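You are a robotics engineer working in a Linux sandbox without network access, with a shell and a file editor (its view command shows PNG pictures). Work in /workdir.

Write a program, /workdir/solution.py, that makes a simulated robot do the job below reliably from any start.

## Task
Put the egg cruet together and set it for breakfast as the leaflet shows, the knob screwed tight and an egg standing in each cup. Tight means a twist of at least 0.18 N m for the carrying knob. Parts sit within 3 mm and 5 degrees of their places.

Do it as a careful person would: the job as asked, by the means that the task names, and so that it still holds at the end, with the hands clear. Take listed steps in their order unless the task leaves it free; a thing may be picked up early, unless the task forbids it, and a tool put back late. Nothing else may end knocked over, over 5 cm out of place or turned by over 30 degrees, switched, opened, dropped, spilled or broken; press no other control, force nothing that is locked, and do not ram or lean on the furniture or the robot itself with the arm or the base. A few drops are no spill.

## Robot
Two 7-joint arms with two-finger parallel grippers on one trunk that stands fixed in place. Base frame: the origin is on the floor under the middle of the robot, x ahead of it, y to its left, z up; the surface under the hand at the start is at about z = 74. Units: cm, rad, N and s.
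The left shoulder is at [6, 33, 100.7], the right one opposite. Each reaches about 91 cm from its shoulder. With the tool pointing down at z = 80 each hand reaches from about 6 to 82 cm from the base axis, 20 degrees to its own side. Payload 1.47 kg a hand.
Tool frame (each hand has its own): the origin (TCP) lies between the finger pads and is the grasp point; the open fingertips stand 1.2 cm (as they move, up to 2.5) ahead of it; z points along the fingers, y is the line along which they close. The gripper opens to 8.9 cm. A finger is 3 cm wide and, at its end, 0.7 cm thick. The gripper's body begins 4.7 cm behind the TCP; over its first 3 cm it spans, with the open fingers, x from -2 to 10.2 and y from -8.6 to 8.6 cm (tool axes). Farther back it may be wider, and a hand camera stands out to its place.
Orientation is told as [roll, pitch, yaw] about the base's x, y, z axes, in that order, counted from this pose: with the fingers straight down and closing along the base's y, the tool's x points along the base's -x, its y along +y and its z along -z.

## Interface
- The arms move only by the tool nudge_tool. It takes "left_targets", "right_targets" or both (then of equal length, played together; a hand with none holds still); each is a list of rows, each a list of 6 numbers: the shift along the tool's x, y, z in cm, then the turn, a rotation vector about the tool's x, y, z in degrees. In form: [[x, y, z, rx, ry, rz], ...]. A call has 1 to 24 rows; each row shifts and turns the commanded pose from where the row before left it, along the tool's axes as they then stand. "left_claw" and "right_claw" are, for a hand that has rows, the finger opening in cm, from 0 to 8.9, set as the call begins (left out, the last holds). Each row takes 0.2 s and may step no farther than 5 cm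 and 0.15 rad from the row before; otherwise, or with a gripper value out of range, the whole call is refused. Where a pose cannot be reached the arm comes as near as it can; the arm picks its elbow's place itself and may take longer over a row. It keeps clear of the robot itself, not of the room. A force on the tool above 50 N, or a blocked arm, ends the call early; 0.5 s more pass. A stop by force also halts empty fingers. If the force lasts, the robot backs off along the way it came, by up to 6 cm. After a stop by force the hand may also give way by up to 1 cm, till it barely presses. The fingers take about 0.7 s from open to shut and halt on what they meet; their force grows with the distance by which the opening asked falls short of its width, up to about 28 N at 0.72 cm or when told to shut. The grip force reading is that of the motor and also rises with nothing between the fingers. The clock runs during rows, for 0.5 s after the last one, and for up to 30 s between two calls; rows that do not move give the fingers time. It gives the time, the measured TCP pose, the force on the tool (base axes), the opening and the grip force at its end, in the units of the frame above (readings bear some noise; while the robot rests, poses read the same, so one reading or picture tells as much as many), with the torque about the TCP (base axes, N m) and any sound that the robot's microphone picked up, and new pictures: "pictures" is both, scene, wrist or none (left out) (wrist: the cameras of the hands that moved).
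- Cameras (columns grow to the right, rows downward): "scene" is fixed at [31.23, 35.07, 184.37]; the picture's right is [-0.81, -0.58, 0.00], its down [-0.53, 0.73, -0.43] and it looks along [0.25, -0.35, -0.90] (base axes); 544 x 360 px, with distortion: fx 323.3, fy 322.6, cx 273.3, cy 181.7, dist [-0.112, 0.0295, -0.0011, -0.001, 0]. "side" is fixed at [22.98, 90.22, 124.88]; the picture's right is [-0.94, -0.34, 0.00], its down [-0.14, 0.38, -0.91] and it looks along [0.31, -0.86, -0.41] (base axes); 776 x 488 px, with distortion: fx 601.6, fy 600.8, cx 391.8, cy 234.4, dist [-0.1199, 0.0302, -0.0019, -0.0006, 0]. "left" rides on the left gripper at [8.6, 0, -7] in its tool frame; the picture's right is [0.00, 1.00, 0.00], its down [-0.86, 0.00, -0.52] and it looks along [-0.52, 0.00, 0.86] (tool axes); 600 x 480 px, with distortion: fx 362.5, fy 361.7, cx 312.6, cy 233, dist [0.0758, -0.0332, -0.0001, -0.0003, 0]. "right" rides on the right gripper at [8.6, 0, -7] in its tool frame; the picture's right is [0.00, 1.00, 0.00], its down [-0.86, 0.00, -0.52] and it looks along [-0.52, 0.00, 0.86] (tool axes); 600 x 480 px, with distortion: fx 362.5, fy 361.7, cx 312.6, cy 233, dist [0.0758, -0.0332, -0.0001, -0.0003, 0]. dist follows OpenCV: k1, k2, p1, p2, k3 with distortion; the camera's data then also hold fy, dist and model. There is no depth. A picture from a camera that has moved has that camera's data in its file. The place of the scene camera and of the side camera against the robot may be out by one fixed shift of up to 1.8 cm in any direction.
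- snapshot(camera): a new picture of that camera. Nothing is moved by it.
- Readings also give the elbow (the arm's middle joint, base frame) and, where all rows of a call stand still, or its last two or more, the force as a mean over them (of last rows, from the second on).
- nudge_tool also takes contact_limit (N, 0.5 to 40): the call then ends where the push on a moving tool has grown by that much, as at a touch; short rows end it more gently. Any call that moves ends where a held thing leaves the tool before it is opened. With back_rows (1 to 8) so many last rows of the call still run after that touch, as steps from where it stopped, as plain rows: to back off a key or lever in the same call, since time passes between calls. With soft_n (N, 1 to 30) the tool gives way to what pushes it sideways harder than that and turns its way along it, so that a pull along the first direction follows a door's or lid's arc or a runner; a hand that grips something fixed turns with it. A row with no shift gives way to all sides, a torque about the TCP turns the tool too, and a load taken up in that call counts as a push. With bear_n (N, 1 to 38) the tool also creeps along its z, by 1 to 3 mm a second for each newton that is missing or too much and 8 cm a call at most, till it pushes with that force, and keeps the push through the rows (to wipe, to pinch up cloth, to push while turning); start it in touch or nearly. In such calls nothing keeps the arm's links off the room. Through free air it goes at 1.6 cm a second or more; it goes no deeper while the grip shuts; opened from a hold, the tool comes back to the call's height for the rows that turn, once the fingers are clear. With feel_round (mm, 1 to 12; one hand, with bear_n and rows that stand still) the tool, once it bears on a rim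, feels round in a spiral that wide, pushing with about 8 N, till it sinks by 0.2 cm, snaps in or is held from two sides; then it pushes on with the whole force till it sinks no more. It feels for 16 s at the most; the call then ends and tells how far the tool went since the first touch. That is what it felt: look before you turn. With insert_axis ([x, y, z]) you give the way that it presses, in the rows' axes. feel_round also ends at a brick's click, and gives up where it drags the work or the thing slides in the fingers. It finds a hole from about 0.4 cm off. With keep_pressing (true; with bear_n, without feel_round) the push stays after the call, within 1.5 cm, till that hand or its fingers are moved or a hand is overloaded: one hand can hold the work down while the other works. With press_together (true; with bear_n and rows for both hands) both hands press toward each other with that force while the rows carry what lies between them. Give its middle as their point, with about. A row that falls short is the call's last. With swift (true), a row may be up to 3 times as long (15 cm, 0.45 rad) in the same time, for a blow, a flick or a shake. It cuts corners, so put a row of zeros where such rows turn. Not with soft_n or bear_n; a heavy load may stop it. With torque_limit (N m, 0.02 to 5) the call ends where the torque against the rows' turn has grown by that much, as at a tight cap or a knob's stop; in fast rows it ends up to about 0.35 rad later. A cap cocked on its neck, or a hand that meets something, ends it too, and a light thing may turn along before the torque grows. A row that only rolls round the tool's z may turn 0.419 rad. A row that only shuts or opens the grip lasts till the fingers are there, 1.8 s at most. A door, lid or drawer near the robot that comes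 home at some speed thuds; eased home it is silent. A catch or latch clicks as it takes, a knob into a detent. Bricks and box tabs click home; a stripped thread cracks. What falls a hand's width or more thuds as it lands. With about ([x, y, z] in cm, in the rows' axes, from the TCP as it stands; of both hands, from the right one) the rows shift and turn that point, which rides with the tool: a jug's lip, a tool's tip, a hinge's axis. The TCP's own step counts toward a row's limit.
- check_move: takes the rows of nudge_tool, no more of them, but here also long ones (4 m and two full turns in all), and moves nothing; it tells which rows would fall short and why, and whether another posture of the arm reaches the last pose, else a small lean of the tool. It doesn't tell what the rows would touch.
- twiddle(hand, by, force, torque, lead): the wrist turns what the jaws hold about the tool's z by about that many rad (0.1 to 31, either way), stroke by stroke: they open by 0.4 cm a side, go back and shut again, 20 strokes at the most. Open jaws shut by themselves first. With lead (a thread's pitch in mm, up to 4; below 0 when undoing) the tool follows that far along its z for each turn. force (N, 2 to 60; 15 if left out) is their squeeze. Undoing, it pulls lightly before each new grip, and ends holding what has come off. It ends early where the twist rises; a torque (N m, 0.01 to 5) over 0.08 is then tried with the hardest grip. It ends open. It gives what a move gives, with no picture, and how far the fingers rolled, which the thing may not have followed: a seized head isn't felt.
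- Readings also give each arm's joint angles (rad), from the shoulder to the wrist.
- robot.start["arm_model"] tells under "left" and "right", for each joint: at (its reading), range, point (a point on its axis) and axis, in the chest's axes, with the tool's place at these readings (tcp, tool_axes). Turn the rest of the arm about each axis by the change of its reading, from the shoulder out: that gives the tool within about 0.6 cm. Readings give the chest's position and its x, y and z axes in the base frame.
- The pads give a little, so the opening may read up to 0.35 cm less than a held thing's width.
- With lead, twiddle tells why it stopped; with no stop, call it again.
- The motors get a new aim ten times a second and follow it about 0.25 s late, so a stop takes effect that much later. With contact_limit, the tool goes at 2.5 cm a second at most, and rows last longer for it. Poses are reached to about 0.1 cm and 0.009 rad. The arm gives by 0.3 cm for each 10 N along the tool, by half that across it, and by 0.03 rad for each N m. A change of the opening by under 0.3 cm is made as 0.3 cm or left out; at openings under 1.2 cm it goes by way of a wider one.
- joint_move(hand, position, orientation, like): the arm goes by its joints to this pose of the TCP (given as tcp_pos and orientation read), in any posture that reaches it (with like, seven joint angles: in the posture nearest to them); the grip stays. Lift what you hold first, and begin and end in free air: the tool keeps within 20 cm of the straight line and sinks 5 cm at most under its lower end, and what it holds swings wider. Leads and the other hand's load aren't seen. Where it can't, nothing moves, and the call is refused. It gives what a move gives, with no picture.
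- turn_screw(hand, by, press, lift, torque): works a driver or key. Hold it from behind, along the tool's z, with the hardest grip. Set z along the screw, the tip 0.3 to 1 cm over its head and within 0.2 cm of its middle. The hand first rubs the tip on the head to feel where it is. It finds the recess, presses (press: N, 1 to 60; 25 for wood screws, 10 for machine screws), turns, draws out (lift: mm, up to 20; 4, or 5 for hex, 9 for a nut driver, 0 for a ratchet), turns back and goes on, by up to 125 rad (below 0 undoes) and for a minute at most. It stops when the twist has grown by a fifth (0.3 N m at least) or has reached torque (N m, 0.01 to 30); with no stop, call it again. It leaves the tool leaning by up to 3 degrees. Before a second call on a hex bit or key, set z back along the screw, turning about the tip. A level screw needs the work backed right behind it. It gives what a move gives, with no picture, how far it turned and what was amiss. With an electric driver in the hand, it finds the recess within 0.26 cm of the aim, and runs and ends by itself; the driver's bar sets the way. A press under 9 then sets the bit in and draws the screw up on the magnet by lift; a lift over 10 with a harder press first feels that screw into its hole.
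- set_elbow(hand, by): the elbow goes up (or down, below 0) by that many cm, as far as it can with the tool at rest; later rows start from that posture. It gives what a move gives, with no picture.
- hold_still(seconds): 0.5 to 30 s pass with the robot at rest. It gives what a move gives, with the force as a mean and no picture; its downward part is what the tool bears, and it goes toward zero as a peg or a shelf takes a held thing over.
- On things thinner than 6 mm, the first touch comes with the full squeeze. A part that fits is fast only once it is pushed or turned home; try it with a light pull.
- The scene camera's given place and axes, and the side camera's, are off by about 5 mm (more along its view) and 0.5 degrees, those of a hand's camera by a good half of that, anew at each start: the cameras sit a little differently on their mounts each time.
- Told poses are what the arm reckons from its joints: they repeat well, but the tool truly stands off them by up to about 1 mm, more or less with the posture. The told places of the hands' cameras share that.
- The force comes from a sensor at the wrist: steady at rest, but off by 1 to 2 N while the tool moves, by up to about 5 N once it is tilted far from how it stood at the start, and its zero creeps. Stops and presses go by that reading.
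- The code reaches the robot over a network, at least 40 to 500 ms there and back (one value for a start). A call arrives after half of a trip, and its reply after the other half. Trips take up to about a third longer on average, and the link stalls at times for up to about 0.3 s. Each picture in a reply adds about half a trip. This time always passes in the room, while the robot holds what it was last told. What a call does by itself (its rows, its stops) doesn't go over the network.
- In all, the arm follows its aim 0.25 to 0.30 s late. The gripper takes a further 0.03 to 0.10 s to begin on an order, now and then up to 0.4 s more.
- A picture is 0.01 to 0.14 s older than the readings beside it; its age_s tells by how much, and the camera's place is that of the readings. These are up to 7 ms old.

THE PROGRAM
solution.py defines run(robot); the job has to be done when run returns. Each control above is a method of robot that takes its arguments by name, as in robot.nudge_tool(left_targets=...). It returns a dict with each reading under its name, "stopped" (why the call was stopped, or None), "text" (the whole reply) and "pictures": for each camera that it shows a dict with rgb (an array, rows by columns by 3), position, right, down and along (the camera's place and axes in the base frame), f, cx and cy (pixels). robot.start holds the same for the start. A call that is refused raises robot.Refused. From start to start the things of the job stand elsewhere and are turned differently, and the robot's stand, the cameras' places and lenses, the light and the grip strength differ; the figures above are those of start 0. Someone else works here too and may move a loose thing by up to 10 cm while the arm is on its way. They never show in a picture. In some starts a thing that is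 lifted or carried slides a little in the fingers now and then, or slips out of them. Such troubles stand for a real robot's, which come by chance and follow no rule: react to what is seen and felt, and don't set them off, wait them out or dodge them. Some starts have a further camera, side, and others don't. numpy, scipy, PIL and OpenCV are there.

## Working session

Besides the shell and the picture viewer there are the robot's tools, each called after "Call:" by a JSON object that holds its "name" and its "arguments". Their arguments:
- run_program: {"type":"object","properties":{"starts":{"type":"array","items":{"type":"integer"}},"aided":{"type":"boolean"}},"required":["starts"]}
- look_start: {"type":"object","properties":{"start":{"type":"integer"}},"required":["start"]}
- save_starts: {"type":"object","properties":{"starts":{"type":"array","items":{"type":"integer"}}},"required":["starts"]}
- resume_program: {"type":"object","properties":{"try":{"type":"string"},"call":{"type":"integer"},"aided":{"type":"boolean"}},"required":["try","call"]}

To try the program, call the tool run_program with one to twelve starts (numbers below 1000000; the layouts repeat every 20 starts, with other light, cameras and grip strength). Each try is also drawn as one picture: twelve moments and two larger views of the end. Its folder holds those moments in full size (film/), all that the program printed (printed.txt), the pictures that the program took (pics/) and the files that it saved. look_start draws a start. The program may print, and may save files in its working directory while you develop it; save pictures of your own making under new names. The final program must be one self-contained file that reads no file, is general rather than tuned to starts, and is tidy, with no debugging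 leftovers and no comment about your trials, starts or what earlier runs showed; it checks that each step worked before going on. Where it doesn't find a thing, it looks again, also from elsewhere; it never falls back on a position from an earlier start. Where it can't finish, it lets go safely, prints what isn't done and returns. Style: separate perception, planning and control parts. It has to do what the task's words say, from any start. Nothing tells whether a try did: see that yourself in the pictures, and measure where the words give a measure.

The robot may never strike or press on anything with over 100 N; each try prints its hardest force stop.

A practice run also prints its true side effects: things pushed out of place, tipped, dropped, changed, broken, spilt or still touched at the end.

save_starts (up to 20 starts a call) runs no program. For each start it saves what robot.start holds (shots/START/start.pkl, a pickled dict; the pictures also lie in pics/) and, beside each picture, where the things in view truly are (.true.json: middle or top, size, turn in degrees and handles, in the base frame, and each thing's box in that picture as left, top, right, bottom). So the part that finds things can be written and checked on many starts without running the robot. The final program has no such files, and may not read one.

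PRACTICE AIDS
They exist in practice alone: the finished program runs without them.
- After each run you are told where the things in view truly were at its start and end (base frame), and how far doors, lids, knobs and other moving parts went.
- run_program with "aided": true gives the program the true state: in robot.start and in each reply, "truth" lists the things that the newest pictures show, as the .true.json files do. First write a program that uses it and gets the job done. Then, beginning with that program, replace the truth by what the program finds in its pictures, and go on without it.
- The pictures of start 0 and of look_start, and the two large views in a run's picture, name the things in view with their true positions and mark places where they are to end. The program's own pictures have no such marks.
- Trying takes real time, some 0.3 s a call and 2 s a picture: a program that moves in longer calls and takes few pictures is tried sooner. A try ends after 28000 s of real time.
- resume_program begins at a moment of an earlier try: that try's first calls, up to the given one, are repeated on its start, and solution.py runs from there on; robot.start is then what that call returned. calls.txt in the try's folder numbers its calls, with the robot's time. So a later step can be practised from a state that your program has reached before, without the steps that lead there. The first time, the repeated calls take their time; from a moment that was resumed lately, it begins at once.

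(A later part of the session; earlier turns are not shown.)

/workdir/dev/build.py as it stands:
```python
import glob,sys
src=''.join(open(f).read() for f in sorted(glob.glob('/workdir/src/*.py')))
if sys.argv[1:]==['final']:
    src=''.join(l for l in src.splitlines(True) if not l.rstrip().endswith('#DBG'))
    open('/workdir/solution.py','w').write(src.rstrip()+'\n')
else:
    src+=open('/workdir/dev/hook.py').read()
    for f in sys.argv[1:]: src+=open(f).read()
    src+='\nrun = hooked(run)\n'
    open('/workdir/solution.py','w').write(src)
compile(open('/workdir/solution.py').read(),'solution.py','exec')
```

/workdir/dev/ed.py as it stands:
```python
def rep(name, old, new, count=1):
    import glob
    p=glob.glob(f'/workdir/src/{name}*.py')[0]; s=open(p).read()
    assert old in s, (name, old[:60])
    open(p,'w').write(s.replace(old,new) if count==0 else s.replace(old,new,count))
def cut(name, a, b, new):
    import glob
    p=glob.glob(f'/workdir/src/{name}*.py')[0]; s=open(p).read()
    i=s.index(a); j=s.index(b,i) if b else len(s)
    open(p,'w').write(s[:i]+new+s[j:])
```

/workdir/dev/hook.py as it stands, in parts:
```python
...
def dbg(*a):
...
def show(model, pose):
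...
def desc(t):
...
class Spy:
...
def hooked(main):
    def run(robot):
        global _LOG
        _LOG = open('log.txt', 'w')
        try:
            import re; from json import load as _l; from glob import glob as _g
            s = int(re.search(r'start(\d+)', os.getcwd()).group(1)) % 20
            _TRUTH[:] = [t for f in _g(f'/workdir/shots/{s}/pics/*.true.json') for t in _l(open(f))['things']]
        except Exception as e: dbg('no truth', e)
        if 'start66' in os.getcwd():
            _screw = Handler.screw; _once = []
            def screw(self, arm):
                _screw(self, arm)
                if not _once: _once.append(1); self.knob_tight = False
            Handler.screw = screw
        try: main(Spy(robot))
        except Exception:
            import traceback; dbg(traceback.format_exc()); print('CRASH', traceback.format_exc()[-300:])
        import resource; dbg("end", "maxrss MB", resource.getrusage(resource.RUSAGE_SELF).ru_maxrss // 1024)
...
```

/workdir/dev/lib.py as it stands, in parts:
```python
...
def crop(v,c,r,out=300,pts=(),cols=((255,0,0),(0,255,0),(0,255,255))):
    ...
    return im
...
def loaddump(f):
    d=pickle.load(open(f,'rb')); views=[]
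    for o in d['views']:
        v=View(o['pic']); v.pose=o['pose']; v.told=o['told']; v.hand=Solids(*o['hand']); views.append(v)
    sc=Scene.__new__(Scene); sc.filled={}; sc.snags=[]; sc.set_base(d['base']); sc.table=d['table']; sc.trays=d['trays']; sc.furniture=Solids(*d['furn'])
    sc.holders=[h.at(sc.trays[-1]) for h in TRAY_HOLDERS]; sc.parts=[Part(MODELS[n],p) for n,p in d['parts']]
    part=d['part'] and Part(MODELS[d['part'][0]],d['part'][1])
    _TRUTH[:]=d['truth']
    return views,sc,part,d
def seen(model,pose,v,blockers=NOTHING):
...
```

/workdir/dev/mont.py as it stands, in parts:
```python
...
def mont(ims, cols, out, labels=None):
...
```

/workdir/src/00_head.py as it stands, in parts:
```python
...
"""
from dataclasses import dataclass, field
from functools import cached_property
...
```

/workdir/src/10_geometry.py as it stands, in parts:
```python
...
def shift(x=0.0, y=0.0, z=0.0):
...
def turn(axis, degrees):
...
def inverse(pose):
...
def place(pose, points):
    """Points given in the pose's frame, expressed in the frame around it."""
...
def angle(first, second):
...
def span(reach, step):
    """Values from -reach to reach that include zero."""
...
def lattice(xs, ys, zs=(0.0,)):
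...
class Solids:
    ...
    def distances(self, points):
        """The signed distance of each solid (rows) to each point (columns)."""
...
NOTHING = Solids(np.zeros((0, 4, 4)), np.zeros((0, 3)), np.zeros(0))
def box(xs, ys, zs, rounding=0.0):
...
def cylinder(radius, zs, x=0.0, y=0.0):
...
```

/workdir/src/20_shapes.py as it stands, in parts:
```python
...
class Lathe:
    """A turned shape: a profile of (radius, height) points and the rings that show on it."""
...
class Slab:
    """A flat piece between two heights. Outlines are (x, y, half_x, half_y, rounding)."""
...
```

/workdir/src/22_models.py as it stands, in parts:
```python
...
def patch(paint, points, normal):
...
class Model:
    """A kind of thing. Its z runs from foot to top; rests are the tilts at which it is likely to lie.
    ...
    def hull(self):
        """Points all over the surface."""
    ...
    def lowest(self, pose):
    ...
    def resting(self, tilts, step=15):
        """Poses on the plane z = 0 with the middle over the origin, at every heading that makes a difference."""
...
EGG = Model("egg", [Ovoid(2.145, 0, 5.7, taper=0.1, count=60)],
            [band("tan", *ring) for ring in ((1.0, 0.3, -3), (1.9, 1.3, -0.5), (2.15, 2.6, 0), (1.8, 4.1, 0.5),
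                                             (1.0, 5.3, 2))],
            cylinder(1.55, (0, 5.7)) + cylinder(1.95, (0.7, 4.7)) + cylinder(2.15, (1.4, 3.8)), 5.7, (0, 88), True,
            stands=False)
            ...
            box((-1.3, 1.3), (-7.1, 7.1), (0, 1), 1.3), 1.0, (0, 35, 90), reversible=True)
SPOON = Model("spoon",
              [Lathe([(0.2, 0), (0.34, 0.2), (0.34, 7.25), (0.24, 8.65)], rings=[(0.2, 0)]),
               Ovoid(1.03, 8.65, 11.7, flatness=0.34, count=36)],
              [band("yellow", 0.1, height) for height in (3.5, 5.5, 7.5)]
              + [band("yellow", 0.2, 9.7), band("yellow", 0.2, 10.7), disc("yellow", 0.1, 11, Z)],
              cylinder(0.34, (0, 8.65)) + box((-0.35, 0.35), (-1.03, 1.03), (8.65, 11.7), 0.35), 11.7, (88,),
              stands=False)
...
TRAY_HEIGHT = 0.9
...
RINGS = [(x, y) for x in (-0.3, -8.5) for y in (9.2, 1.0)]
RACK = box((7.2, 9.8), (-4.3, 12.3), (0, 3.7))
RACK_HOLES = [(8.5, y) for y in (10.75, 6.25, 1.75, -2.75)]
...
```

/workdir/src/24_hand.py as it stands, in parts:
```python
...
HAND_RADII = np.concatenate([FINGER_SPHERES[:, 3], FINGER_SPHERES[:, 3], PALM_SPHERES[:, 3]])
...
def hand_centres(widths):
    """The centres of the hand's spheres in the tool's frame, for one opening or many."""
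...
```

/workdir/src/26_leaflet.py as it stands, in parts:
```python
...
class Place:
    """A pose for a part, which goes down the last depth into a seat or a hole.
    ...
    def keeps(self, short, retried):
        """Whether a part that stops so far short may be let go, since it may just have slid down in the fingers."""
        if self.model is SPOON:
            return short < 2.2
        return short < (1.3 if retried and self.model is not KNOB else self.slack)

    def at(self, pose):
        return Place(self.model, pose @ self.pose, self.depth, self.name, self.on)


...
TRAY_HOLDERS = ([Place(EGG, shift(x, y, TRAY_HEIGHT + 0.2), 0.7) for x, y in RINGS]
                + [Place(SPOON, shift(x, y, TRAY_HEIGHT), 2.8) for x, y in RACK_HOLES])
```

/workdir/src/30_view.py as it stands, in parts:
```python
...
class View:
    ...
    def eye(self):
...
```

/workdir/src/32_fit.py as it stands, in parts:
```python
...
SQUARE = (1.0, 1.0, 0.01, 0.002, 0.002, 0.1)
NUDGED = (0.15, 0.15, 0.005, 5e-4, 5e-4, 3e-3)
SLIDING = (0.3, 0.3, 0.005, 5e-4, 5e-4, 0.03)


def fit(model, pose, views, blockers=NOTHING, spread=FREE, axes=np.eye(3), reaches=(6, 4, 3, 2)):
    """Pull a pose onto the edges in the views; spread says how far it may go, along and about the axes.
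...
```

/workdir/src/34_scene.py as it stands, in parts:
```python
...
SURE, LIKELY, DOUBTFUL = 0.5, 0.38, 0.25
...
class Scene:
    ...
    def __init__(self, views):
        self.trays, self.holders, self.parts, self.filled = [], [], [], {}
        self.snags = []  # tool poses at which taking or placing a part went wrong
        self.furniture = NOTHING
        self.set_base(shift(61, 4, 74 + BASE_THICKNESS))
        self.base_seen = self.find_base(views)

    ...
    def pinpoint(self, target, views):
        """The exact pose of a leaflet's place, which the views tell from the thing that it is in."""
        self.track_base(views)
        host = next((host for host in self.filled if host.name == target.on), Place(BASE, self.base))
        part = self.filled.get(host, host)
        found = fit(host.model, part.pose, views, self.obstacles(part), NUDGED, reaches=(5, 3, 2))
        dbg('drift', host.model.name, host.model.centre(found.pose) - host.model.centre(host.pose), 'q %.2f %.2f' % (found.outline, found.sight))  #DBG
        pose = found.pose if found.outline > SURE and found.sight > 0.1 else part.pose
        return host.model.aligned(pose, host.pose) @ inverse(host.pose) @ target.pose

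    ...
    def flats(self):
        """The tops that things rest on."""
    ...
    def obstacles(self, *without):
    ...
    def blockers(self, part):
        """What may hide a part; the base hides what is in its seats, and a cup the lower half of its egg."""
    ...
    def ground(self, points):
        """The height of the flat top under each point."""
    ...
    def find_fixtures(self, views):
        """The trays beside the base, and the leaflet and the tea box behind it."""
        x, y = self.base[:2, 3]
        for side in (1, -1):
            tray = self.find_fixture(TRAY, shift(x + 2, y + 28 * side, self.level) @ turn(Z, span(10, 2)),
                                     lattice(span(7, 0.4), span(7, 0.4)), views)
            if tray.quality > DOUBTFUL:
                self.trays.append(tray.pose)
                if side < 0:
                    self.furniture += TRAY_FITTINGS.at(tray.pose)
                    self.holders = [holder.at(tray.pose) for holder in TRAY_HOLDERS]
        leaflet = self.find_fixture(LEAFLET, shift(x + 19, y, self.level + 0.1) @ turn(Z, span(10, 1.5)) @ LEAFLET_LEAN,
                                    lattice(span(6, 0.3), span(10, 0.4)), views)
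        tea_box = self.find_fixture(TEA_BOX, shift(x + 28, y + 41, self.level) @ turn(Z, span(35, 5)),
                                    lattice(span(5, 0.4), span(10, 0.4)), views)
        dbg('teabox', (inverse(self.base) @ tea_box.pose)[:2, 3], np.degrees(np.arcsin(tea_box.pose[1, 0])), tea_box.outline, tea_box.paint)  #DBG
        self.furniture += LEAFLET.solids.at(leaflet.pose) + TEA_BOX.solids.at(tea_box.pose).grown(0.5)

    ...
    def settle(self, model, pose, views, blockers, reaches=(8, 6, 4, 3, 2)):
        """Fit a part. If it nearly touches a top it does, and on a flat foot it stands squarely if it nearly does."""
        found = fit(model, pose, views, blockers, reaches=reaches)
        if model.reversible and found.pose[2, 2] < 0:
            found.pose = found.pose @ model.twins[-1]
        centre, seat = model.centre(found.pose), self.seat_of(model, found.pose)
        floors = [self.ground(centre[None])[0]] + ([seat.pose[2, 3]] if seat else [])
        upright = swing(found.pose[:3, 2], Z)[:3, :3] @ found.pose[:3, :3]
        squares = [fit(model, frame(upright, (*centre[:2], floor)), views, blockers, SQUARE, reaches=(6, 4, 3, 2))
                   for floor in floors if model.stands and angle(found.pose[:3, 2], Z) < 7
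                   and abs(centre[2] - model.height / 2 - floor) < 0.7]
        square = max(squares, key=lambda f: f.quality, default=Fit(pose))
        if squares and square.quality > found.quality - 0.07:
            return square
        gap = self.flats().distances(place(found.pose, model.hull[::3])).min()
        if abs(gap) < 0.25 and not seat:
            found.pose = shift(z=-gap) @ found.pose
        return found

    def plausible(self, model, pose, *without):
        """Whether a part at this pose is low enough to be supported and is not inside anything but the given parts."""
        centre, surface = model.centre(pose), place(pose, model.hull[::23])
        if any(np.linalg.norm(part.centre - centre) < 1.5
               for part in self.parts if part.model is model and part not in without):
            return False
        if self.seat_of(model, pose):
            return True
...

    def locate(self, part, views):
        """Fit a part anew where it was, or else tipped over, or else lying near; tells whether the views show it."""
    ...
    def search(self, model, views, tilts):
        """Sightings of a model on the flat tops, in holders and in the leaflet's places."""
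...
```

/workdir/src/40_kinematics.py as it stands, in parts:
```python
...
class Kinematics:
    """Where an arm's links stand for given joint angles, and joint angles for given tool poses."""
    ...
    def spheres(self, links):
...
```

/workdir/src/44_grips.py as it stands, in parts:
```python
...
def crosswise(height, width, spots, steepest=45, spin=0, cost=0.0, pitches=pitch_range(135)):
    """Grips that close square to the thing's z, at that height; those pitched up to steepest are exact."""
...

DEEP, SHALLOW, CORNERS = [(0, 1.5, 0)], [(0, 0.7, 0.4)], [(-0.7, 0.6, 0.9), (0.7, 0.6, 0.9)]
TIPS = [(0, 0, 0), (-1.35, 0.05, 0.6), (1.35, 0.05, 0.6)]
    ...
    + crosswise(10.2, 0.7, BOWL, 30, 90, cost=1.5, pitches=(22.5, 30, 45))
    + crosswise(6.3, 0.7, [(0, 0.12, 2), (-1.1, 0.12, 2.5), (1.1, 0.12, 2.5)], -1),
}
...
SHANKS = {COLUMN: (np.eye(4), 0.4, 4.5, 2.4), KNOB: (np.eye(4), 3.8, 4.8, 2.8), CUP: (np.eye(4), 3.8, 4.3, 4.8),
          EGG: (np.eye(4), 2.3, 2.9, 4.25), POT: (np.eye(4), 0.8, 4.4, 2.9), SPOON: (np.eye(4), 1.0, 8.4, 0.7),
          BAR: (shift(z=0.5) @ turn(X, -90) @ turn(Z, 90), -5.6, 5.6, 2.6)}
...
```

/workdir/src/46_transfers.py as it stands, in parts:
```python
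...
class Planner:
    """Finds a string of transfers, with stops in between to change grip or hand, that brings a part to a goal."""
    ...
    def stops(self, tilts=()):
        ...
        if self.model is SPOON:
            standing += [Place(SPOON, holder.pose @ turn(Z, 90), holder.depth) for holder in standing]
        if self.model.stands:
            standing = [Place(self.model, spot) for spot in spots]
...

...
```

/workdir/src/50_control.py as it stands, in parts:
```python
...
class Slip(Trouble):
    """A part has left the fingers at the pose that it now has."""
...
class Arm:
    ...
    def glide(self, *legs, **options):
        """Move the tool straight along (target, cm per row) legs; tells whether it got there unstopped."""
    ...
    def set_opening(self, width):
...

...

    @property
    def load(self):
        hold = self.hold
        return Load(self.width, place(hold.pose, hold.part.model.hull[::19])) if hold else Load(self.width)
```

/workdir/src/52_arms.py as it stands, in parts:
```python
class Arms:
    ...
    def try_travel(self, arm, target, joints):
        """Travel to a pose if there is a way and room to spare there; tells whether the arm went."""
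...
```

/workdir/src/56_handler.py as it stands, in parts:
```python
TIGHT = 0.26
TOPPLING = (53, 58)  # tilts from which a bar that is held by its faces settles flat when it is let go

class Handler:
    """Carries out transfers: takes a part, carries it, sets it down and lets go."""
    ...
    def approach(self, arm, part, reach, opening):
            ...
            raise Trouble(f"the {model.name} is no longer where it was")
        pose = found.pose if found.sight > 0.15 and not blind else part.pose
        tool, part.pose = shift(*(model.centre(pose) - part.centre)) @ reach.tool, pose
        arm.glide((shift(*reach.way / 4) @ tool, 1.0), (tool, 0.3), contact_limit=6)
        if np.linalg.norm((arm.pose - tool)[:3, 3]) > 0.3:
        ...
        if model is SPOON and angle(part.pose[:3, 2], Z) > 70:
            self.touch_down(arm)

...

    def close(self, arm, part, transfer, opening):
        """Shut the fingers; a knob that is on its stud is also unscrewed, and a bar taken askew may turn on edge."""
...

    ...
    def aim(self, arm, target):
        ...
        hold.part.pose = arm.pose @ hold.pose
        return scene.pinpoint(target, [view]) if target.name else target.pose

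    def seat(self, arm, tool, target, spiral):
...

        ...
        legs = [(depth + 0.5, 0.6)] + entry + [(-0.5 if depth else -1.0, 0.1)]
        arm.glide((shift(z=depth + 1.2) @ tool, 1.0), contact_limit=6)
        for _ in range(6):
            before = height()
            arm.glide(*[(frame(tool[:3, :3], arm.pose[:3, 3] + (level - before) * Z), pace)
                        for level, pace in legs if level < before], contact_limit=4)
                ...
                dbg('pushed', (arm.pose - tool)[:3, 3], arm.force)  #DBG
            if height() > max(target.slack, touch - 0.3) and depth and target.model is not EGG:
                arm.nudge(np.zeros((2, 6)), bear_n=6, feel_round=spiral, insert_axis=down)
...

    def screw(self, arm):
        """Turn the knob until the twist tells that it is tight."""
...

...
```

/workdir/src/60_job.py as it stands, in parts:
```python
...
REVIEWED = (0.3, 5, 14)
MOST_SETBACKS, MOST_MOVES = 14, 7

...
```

```bash
cd /workdir; cat > dev/t63.py <<'E'
exec(open('/workdir/dev/lib.py').read())
import sys
VERBOSE=False
ims=[];lab=[]
for f in [1048,1067,1142,1152,1177,1251,1316,1413,1435,1500,1690,1767,1825,1902]:
    views,sc,part,d=loaddump(f'/workdir/runs/027_start103/d{f}_inspect.pkl')
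    sc.parts.append(part); sc.locate(part,views); B=sc.blockers(part); p=part.pose
    c=part.centre; h=np.degrees(np.arctan2(p[1,2],p[0,2])); out=[]
    for z in (0.2,0.35,0.5,0.65,0.8):
        flat=shift(c[0],c[1],sc.level+z)@turn(Z,h)@turn(Y,90)@shift(z=-5.85)
        g=fit(SPOON,flat,views,B,SQUARE,reaches=(6,4,3,2)); out.append('%.2f'%g.quality)
    print(f,show(SPOON,p),'q %.2f'%part.quality,'roll %.0f'%np.degrees(np.arcsin(p[2,1])),out)
    if f in (1067,1251,1435,1902):
        for v in views:
            im=crop(v,c,7,330,[seen(SPOON,p,v)]); ims.append(np.clip(im*(200/np.percentile(im,97)),0,255).astype(np.uint8)); lab.append(str(f))
mont(ims,4,'/workdir/tmp/a.png',lab)
E
python dev/t63.py
```

```text
1048 [ 67.38 -13.03  75.78] t75 h-126 q 0.75 roll -67 ['0.19', '0.13', '0.17', '0.27', '0.27']
1067 [ 46.21 -10.49  74.51] t91 h-130 q 0.79 roll -9 ['0.75', '0.75', '0.73', '0.67', '0.54']
1142 [ 47.26 -10.67  74.12] t90 h-124 q 0.71 roll -1 ['0.76', '0.75', '0.74', '0.62', '0.32']
1152 [70.6  -7.57 74.45] t90 h-139 q 0.80 roll -12 ['0.73', '0.70', '0.67', '0.64', '0.61']
1177 [44.05 -0.65 74.51] t91 h-130 q 0.81 roll 9 ['0.75', '0.75', '0.69', '0.66', '0.39']
1251 [44.32 -0.71 74.03] t88 h-129 q 0.73 roll -10 ['0.79', '0.80', '0.75', '0.73', '0.56']
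1316 [ 47.28 -10.71  74.48] t91 h-125 q 0.79 roll 0 ['0.75', '0.73', '0.73', '0.70', '0.44']
1413 [ 85.16 -28.96  74.24] t91 h52 q 0.77 roll 10 ['0.73', '0.71', '0.68', '0.65', '0.60']
1435 [ 48.55 -10.07  73.99] t88 h46 q 0.73 roll -12 ['0.75', '0.75', '0.46', '0.39', '0.27']
1500 [44.4  -0.79 74.44] t90 h-130 q 0.69 roll -12 ['0.69', '0.73', '0.75', '0.73', '0.56']
1690 [45.79  1.15 74.5 ] t91 h-127 q 0.78 roll -10 ['0.75', '0.77', '0.73', '0.70', '0.53']
1767 [48.62 14.19 74.44] t89 h-140 q 0.68 roll -3 ['0.67', '0.77', '0.77', '0.76', '0.72']
1825 [ 48.81 -10.31  74.54] t91 h50 q 0.59 roll -11 ['0.57', '0.52', '0.69', '0.68', '0.65']
1902 [48.14 -9.75 74.11] t90 h51 q 0.68 roll -3 ['0.70', '0.65', '0.74', '0.69', '0.49']
```

View /workdir/tmp/a.png

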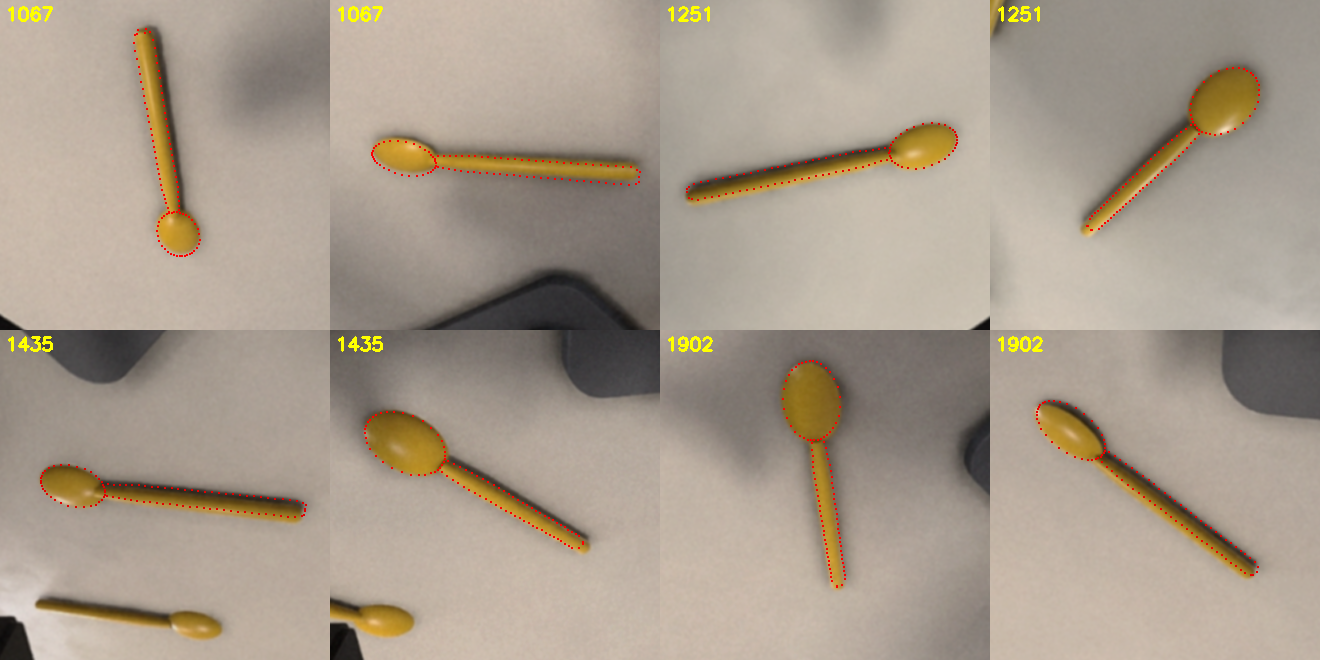

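```bash
cd /workdir; cat > dev/e51.py <<'E'
from ed import *
cut('22','RACK = box((7.2','LEAFLET_LEAN','''RACK_HOLES, RACK_DEPTH, RACK_ON_TRAY = (6.75, 2.25, -2.25, -6.75), 3.1, shift(8.45, 3.9, 4.0)
RACK = Model("rack",
             [Slab(-0.1, 0, [(0, 0, 1.2, 8.25, 0)], step=0.5),
              Slab(-0.1, 0, holes=[(0, y, 0.39, 0.39, 0.39) for y in RACK_HOLES], step=0.15)],
             [patch("dark", lattice((0,), RACK_HOLES), Z)], box((-1.25, 1.25), (-8.3, 8.3), (-4.0, 0)))
TRAY_FITTINGS = sum((cylinder(2.0, (0, 1.8), x, y) for x, y in RINGS), RACK.solids.at(RACK_ON_TRAY))
''')
rep('22','11.7, (88,),','11.7, (90,),')
rep('26','[Place(SPOON, shift(x, y, TRAY_HEIGHT), 2.8) for x, y in RACK_HOLES])','[Place(SPOON, RACK_ON_TRAY @ shift(y=y, z=-RACK_DEPTH), RACK_DEPTH) for y in RACK_HOLES])')
rep('26','''    @property
    def rise(self):''','''    @property
    def in_rack(self):
        return self.model is SPOON and self.depth > 0 and not self.name

    @property
    def rise(self):''')
rep('32','SLIDING = (0.3, 0.3, 0.005, 5e-4, 5e-4, 0.03)','SLIDING = (0.3, 0.3, 0.005, 5e-4, 5e-4, 0.03)\nSHIFTED = (0.3, 0.3, 0.15, 5e-4, 5e-4, 0.01)')
rep('34','        self.furniture = NOTHING\n','        self.furniture, self.rack = NOTHING, None\n')
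rep('34','''                    self.holders = [holder''','''                    self.rack = tray.pose @ RACK_ON_TRAY
                    self.holders = [holder''')
rep('34','''        """The exact pose of a leaflet's place, which the views tell from the thing that it is in."""
''','''        """The exact pose of a place, which the views tell from the thing that it is in."""
        if target.in_rack:
            found = fit(RACK, self.rack, views, self.obstacles(), SHIFTED, reaches=(8, 5, 3, 2))
            dbg('rack', (found.pose - self.rack)[:3, 3], 'q %.2f %.2f' % (found.outline, found.sight))  #DBG
            pose = found.pose if found.outline > SURE and found.sight > 0.1 else self.rack
            return pose @ inverse(self.rack) @ target.pose
        if not target.name:
            return target.pose
''')
rep('56','return scene.pinpoint(target, [view]) if target.name else target.pose','return scene.pinpoint(target, [view])')
rep('34','''        gap = self.flats().distances(place(found.pose, model.hull[::3])).min()
''','''        if model is SPOON and not seat and (flat := self.lay_flat(found, views, blockers)):
            return flat
        gap = self.flats().distances(place(found.pose, model.hull[::3])).min()
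''')
rep('34','''    def plausible(self''','''    def lay_flat(self, found, views, blockers):
        """The fit of a spoon that lies flat on a top, if it may do so; its shadow spoils a free fit."""
        axis, centre = found.pose[:3, 2], SPOON.centre(found.pose)
        floor = self.ground(centre + np.outer(span(4, 2), axis)).max()
        if abs(axis[2]) > 0.06 or abs(centre[2] - floor - SPOON_RADIUS) > 0.45:
            return None
        pose = shift(*centre[:2], floor) @ turn(Z, np.degrees(np.arctan2(axis[1], axis[0]))) @ SPOON.resting((90,))[0]
        flat = fit(SPOON, pose, views, blockers, SQUARE, reaches=(6, 4, 3, 2))
        return flat if flat.quality > 0.8 * found.quality else None

    def plausible(self''')
rep('22','SPOON = Model("spoon",\n              [Lathe([(0.2, 0), (0.34, 0.2), (0.34, 7.25), (0.24, 8.65)]','SPOON_RADIUS = 0.34\nSPOON = Model("spoon",\n              [Lathe([(0.2, 0), (SPOON_RADIUS, 0.2), (SPOON_RADIUS, 7.25), (0.24, 8.65)]')
rep('22','''              cylinder(0.34, (0, 8.65)) + box((-0.35, 0.35), (-1.03, 1.03), (8.65, 11.7), 0.35), 11.7, (90,),
              stands=False)''','''              cylinder(SPOON_RADIUS, (0, 8.65)) + box((-0.35, 0.35), (-1.03, 1.03), (8.65, 11.7), 0.35), 11.7, (90,),
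              stands=False)''')
rep('44','''DEEP, SHALLOW, CORNERS =''','''def pinch(height, pitch):
    """The grip on a lying spoon's stem that brings the pads' lowest corner just past its middle."""
    lean = np.radians(90 - abs(pitch))
    x = np.sign(pitch * lean) * 1.5 - np.sign(pitch) * 0.2 * np.sin(lean)
    cost = 2 + 0.1 * abs(height - 5.5) + 0.5 * abs(np.sin(2 * lean))
    return crosswise(height, 0.7, [(x, 0.2 * np.cos(lean), cost)], -1, pitches=(pitch,))[0]


DEEP, SHALLOW, CORNERS =''')
rep('44','''    + crosswise(6.3, 0.7, [(0, 0.12, 2), (-1.1, 0.12, 2.5), (1.1, 0.12, 2.5)], -1),''','''    + [pinch(height, side * pitch)
       for height in (4.8, 6.6) for side in (-1, 1) for pitch in (30, 37.5, 45, 52.5, 60, 75, 90, 105, 120)],''')
rep('44','SPOON: (np.eye(4), 1.0, 8.4, 0.7)','SPOON: (np.eye(4), 1.0, 7.6, 0.7)')
E
cd dev; python e51.py; cat > t64.py <<'E'
exec(open('/workdir/dev/lib.py').read())
p=SPOON.resting((90,))[0]; print(p)
for pitch in (-120,-90,-75,-45,-30,30,45,75,90,105,120):
    g=pinch(4.8,pitch)
    for tw in SPOON.twins:
        t=p@tw@g.tool
        if t[2,2]<0: print(pitch,'tilt %.0f'%angle(t[:3,2],-Z),'floor %.2f'%(place(t,hand_centres(0.7))[:,2]-HAND_RADII).min(), '%.2f'%(place(t,hand_centres(1.4))[:,2]-HAND_RADII).min(),'%.2f'%g.cost)
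E
python t64.py
```

```text
[[ 0.    0.    1.   -5.85]
 [ 0.    1.    0.    0.  ]
 [-1.    0.    0.    0.34]
 [ 0.    0.    0.    1.  ]]
-120 tilt 30 floor 0.18 0.16 2.50
-90 tilt 0 floor 0.13 0.11 2.07
-75 tilt 15 floor 0.16 0.14 2.32
-45 tilt 45 floor 0.18 0.16 2.57
-30 tilt 60 floor 0.18 0.16 2.50
30 tilt 60 floor -3.73 -3.73 3.00
45 tilt 45 floor -0.22 -0.22 3.07
75 tilt 15 floor 0.16 0.14 2.32
90 tilt 0 floor 0.13 0.11 2.07
105 tilt 15 floor 0.16 0.14 2.32
120 tilt 30 floor 0.18 0.16 2.50
```

```bash
cd /workdir; cat > dev/e52.py <<'E'
from ed import *
rep('56','''        pose = found.pose if found.sight > 0.15 and not blind else part.pose
        tool, part.pose = shift(*(model.centre(pose) - part.centre)) @ reach.tool, pose
''','''        correction = shift(*model.centre(found.pose) - part.centre) if found.sight > 0.15 and not blind else np.eye(4)
        tool, part.pose = correction @ reach.tool, correction @ part.pose
''')
cut('56','            self.touch_down(arm)','    def close(','''            self.touch_down(arm, part)

    def touch_down(self, arm, part):
        """Feel for the top under the fingertips and stop just over it, so that they get well round a lying spoon.

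        Of one that lies flat, the touch also tells the exact height.
        """
        start = arm.pose  #DBG
        arm.glide((shift(z=-0.6) @ arm.pose, 0.08), contact_limit=2)
        dbg('touched', (arm.pose - start)[:3, 3], arm.force, bool(arm.stopped))  #DBG
        if arm.stopped:
            centres, radii = arm.load.spheres(arm.pose)
            rise = (centres[:, 2] - radii).min() - SPOON.lowest(part.pose)
            dbg('rise', rise, part.pose[2, 2])  #DBG
            if abs(part.pose[2, 2]) < 0.01 and abs(rise) < 0.4:
                part.pose = shift(z=rise) @ part.pose
            arm.glide((shift(z=0.07) @ arm.pose, 0.1))

''')
rep('56','''        arm.glide((shift(z=depth + 1.2) @ tool, 1.0), contact_limit=6)
''','''        arm.glide((shift(z=depth + 1.2) @ tool, 1.0), contact_limit=6)
        if target.in_rack:
            self.tap_for_hole(arm, shift(z=depth) @ tool)
''')
rep('56','if height() > max(target.slack, touch - 0.3) and depth and target.model is not EGG:','if height() > max(target.slack, touch - 0.3) and target.name and target.model is not EGG:')
rep('56','''    def screw(self''','''    def tap_for_hole(self, arm, mouth):
        """Try spots round a pose until the spoon's end goes in; feeling would twist it out of a mere pinch."""
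        for offset in TAPS:
            spot = shift(*offset) @ mouth
            arm.glide((shift(z=spot[2, 3] + 0.6 - arm.pose[2, 3]) @ arm.pose, 0.4), (shift(z=0.6) @ spot, 0.3))
            went = arm.glide((shift(z=-1.0) @ spot, 0.1), contact_limit=3)
            dbg('tap', offset, (arm.pose - spot)[:3, 3], arm.force, went, arm.width)  #DBG
            if went or arm.pose[2, 3] < spot[2, 3] - 0.7:
                return

    def screw(self''')
rep('56','''TOPPLING = (53''','''TAPS = np.vstack([0 * X, 0.22 * turn(Z, np.arange(0, 360, 60)) [:, :3, 0], 0.45 * turn(Z, np.arange(15, 360, 30))[:, :3, 0]])
TOPPLING = (53''')
cut('56','TAPS = np','TOPPLING','''TAPS = np.vstack([0 * X] + [radius * turn(Z, np.arange(0, 360, step))[:, :3, 0]
                            for radius, step in ((0.22, 60), (0.45, 30))])
''')
cut('46','''        if self.model is SPOON:
            standing +=''','''        if self.model.stands:''','''        if self.model is SPOON:
            spots = [shift(z=0.15) @ spot for spot in spots]
            standing = [replace(holder, pose=holder.pose @ turn(Z, spin))
                        for holder in standing for spin in (0, 45, 90, 135)]
''')
rep('00','from dataclasses import dataclass, field','from dataclasses import dataclass, field, replace')
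rep('26','return Place(self.model, pose @ self.pose, self.depth, self.name, self.on)','return replace(self, pose=pose @ self.pose)')
rep('60','MOST_SETBACKS, MOST_MOVES = 14, 7','MOST_SETBACKS, MOST_MOVES = 18, 7')
E
cd dev; python e52.py; sed -i 's/sc.holders=\[h.at(sc.trays\[-1\]) for h in TRAY_HOLDERS\];/sc.holders=[h.at(sc.trays[-1]) for h in TRAY_HOLDERS]; sc.rack=sc.trays[-1]@RACK_ON_TRAY;/' lib.py
cat > t65.py <<'E'
exec(open('/workdir/dev/lib.py').read())
import sys,time
VERBOSE=False
st=start(3); bodies=[Kinematics(st,h) for h in ('left','right')]; bodies[0].other,bodies[1].other=bodies[::-1]
for f in [1048,1067,1142,1152,1177,1251,1316,1413,1435,1500,1690,1767,1825,1902]:
    views,sc,part,d=loaddump(f'/workdir/runs/027_start103/d{f}_inspect.pkl')
    sc.parts.append(part); sc.locate(part,views); t0=time.time()
    plan=Planner(sc,bodies,part).plan(Place(SPOON,part.pose),sc.places[-2])
    print(f,show(SPOON,part.pose),'q %.2f'%part.quality,[desc(t) for t in plan],'%.0fs'%(time.time()-t0))
E
python t65.py
```

```text
1048 [ 67.38 -13.03  75.78] t75 h-126 q 0.75 ['R:1.1(t10>0)@t999 fetch'] 9s
1067 [ 46.31 -10.42  74.37] t90 h-130 q 0.75 ['R:2.4+1.8+3.0(t15>75)@t0', 'R:0.2+0.3+0.7(t7>7)'] 3s
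1142 [ 47.42 -10.54  74.37] t90 h-125 q 0.75 ['R:2.4+1.6+3.0(t15>75)@t0', 'R:0.2+0.3+0.7(t7>7)'] 3s
1152 [70.57 -7.56 74.37] t90 h-138 q 0.70 ['R:7.7(t10>0)@t999 fetch'] 5s
1177 [44.11 -0.53 74.37] t90 h-131 q 0.75 ['R:2.6+2.0+1.3(t38>52)@t0', 'R:0.2+0.3+0.7(t7>7)'] 3s
1251 [44.36 -0.78 74.37] t90 h-129 q 0.80 ['R:2.6+2.0+1.3(t38>52)@t0', 'R:0.2+0.3+0.7(t7>7)'] 3s
1316 [ 47.55 -10.75  74.37] t90 h-124 q 0.74 ['R:2.4+1.6+3.0(t15>75)@t0', 'R:0.2+0.3+0.7(t7>7)'] 3s
1413 [ 85.09 -28.99  74.37] t90 h52 q 0.72 ['R:3.5(t39>0)@t999 fetch'] 4s
1435 [ 48.68 -10.18  74.37] t90 h48 q 0.75 ['L:2.1+1.1+0.5(t0>0)@t90', 'R:2.5+1.3+0.6(t60>30)@t0', 'R:0.2+0.3+0.7(t7>7)'] 3s
1500 [44.37 -0.82 74.37] t90 h-130 q 0.71 ['R:2.6+2.0+1.3(t38>52)@t0', 'R:0.2+0.3+0.7(t7>7)'] 3s
1690 [45.76  1.1  74.37] t90 h-127 q 0.77 ['R:2.6+1.8+1.3(t38>52)@t0', 'R:0.2+0.3+0.7(t7>7)'] 3s
1767 [48.75 14.38 74.37] t90 h-141 q 0.77 ['R:2.6+1.5+1.1(t45>45)@t0', 'R:0.2+0.3+0.7(t7>7)'] 3s
1825 [ 48.87 -10.35  74.37] t90 h48 q 0.53 ['R:1.7(t0>0)@t999 fetch'] 10s
1902 [48.32 -9.82 74.37] t90 h51 q 0.65 ['R:1.7(t0>0)@t999 fetch'] 10s
```

```bash
cd /workdir/dev; python - <<'E'
s=open('hook.py').read()
i=s.index("        if 'start66' in os.getcwd():"); j=s.index("        try: main(Spy(robot))")
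s=s[:i]+'''        number = int(re.search(r'start(\\d+)', os.getcwd()).group(1))
        if 500 <= number < 600:
            globals()['MOST_SETBACKS'] = 30
            _deliver = Handler.deliver; drops = []; rng = np.random.default_rng(number)
            def deliver(self, arm, grip, target, reach):
                if target.model is SPOON and target.name and len(drops) < 6 and (target.name not in drops or rng.random() < 0.4):
                    drops.append(target.name)
                    f = rng.choice([0, rng.uniform(0.1, 1), rng.uniform(0.5, 1), 1])
                    way = f * (shift(z=target.rise) @ reach.tool - arm.pose)[:3, 3]; way[:2] += rng.normal(size=2)
                    way[2] = (shift(z=target.rise) @ reach.tool - arm.pose)[2, 3] if f else 0
                    self.arms.try_travel(arm, shift(*way) @ arm.pose @ turn(X, rng.normal() * 4), arm.joints)
                    hold, arm.hold = arm.hold, None
                    hold.part.pose = arm.pose @ hold.pose; arm.set_opening(2.0)
                    dbg('TEST DROP', f, arm.pose[:3, 3])
                    raise Slip(hold.part)
                _deliver(self, arm, grip, target, reach)
            Handler.deliver = deliver
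'''+s[j:]
open('hook.py','w').write(s)
E
python build.py; cat sm.py
```

```text
"""compact summary of runs: sm.py RUN [starts...]"""
import sys,glob,re
for d in sorted(glob.glob(f'/workdir/runs/{sys.argv[1]}*')):
    s=d.split('start')[-1]
    if sys.argv[2:] and s not in sys.argv[2:]: continue
    out=[];cur=''
    for l in open(d+'/log.txt'):
        m=re.match(r'\[(\d+) (\d+) (\d+)\] (.*)',l)
        if not m: continue
        n,t=m[1],m[4]; nums=lambda x:[float(v) for v in re.findall(r'-?\d+\.\d*',x)]
        if t.startswith('plan'):
            name=t[5:t.index('[')].strip()
            if name!=cur: out.append('\n  %s@%s:'%(name,n)); cur=name
            first=re.search(r"'(.):.*?\((t\d+>\d+)\)(@t\d+)?",t); out.append('%s%s%s'%(first[1],first[2][1:],first[3] or '') if first else 'NOPLAN')
        elif t.startswith('lowered'): out.append('l%.2f'%nums(t)[2])
        elif t.startswith('pushed'): out.append('p%.2f'%nums(t)[2])
        elif t.startswith('felt'): out.append('f(%.2f,%.2f,%.2f)'%tuple(nums(t)[:3]))
        elif t.startswith('deviation'): v=nums(t[t.index('['):]); out.append('d(%.2f,%.1f%s)'%(v[0],v[1],',%.0f'%v[2] if v[2]-v[1]>2 else ''))
        elif t.startswith('follow') and 'SLID' in t: v=nums(t); out.append('SLID@%s(%.2f,%.0f)'%(n,max(map(abs,v[:6])),max(map(abs,v[6:9]))))
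        elif t.startswith('TROUBLE'): out.append('!!@%s %s;'%(n,t[8:70]))
        elif t.startswith(('gone','way down','tour','free_hand','no route','REFUSED','Traceback','width','end','met','askew','review')): out.append('<%s>'%re.sub(' +',' ',t)[:90] if not t.startswith('end') else 'END %s calls %ss cpu %s'%(n,m[2],m[3]))
        elif '>> twiddle' in t: out.append('tw%.1f'%nums(t)[0])
        elif t.startswith('   >>') and not re.search('touch|sank|None|left the tool',t): out.append('<<%s>>'%t[6:110])
    print('=== start',s,' '.join(out))
```

```bash
cd /workdir/dev; python - <<'E'
s=open('sm.py').read()
s=s.replace("        elif t.startswith('lowered')","""        elif t.startswith('tap'): out.append('tap%.1f'%nums(t[t.index(']'):])[2])
        elif t.startswith('TEST'): out.append('DROP')
        elif t.startswith('closed spoon'): out.append('w%.2f'%nums(t)[0])
        elif t.startswith('rise'): out.append('r%.2f'%nums(t)[0])
        elif t.startswith('lowered')""",1)
s=s.replace("    print('=== start',s,' '.join(out))","""    o=' '.join(out)
    import os
    if os.environ.get('FROM') and os.environ['FROM'] in o: o=o[o.index(os.environ['FROM']):]
    print('=== start',s,o.replace('slipped out of the fingers','slipped'))""")
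open('sm.py','w').write(s)
E
cp -r ../src ../bak/src_c9a
```

```text
(no output)
```

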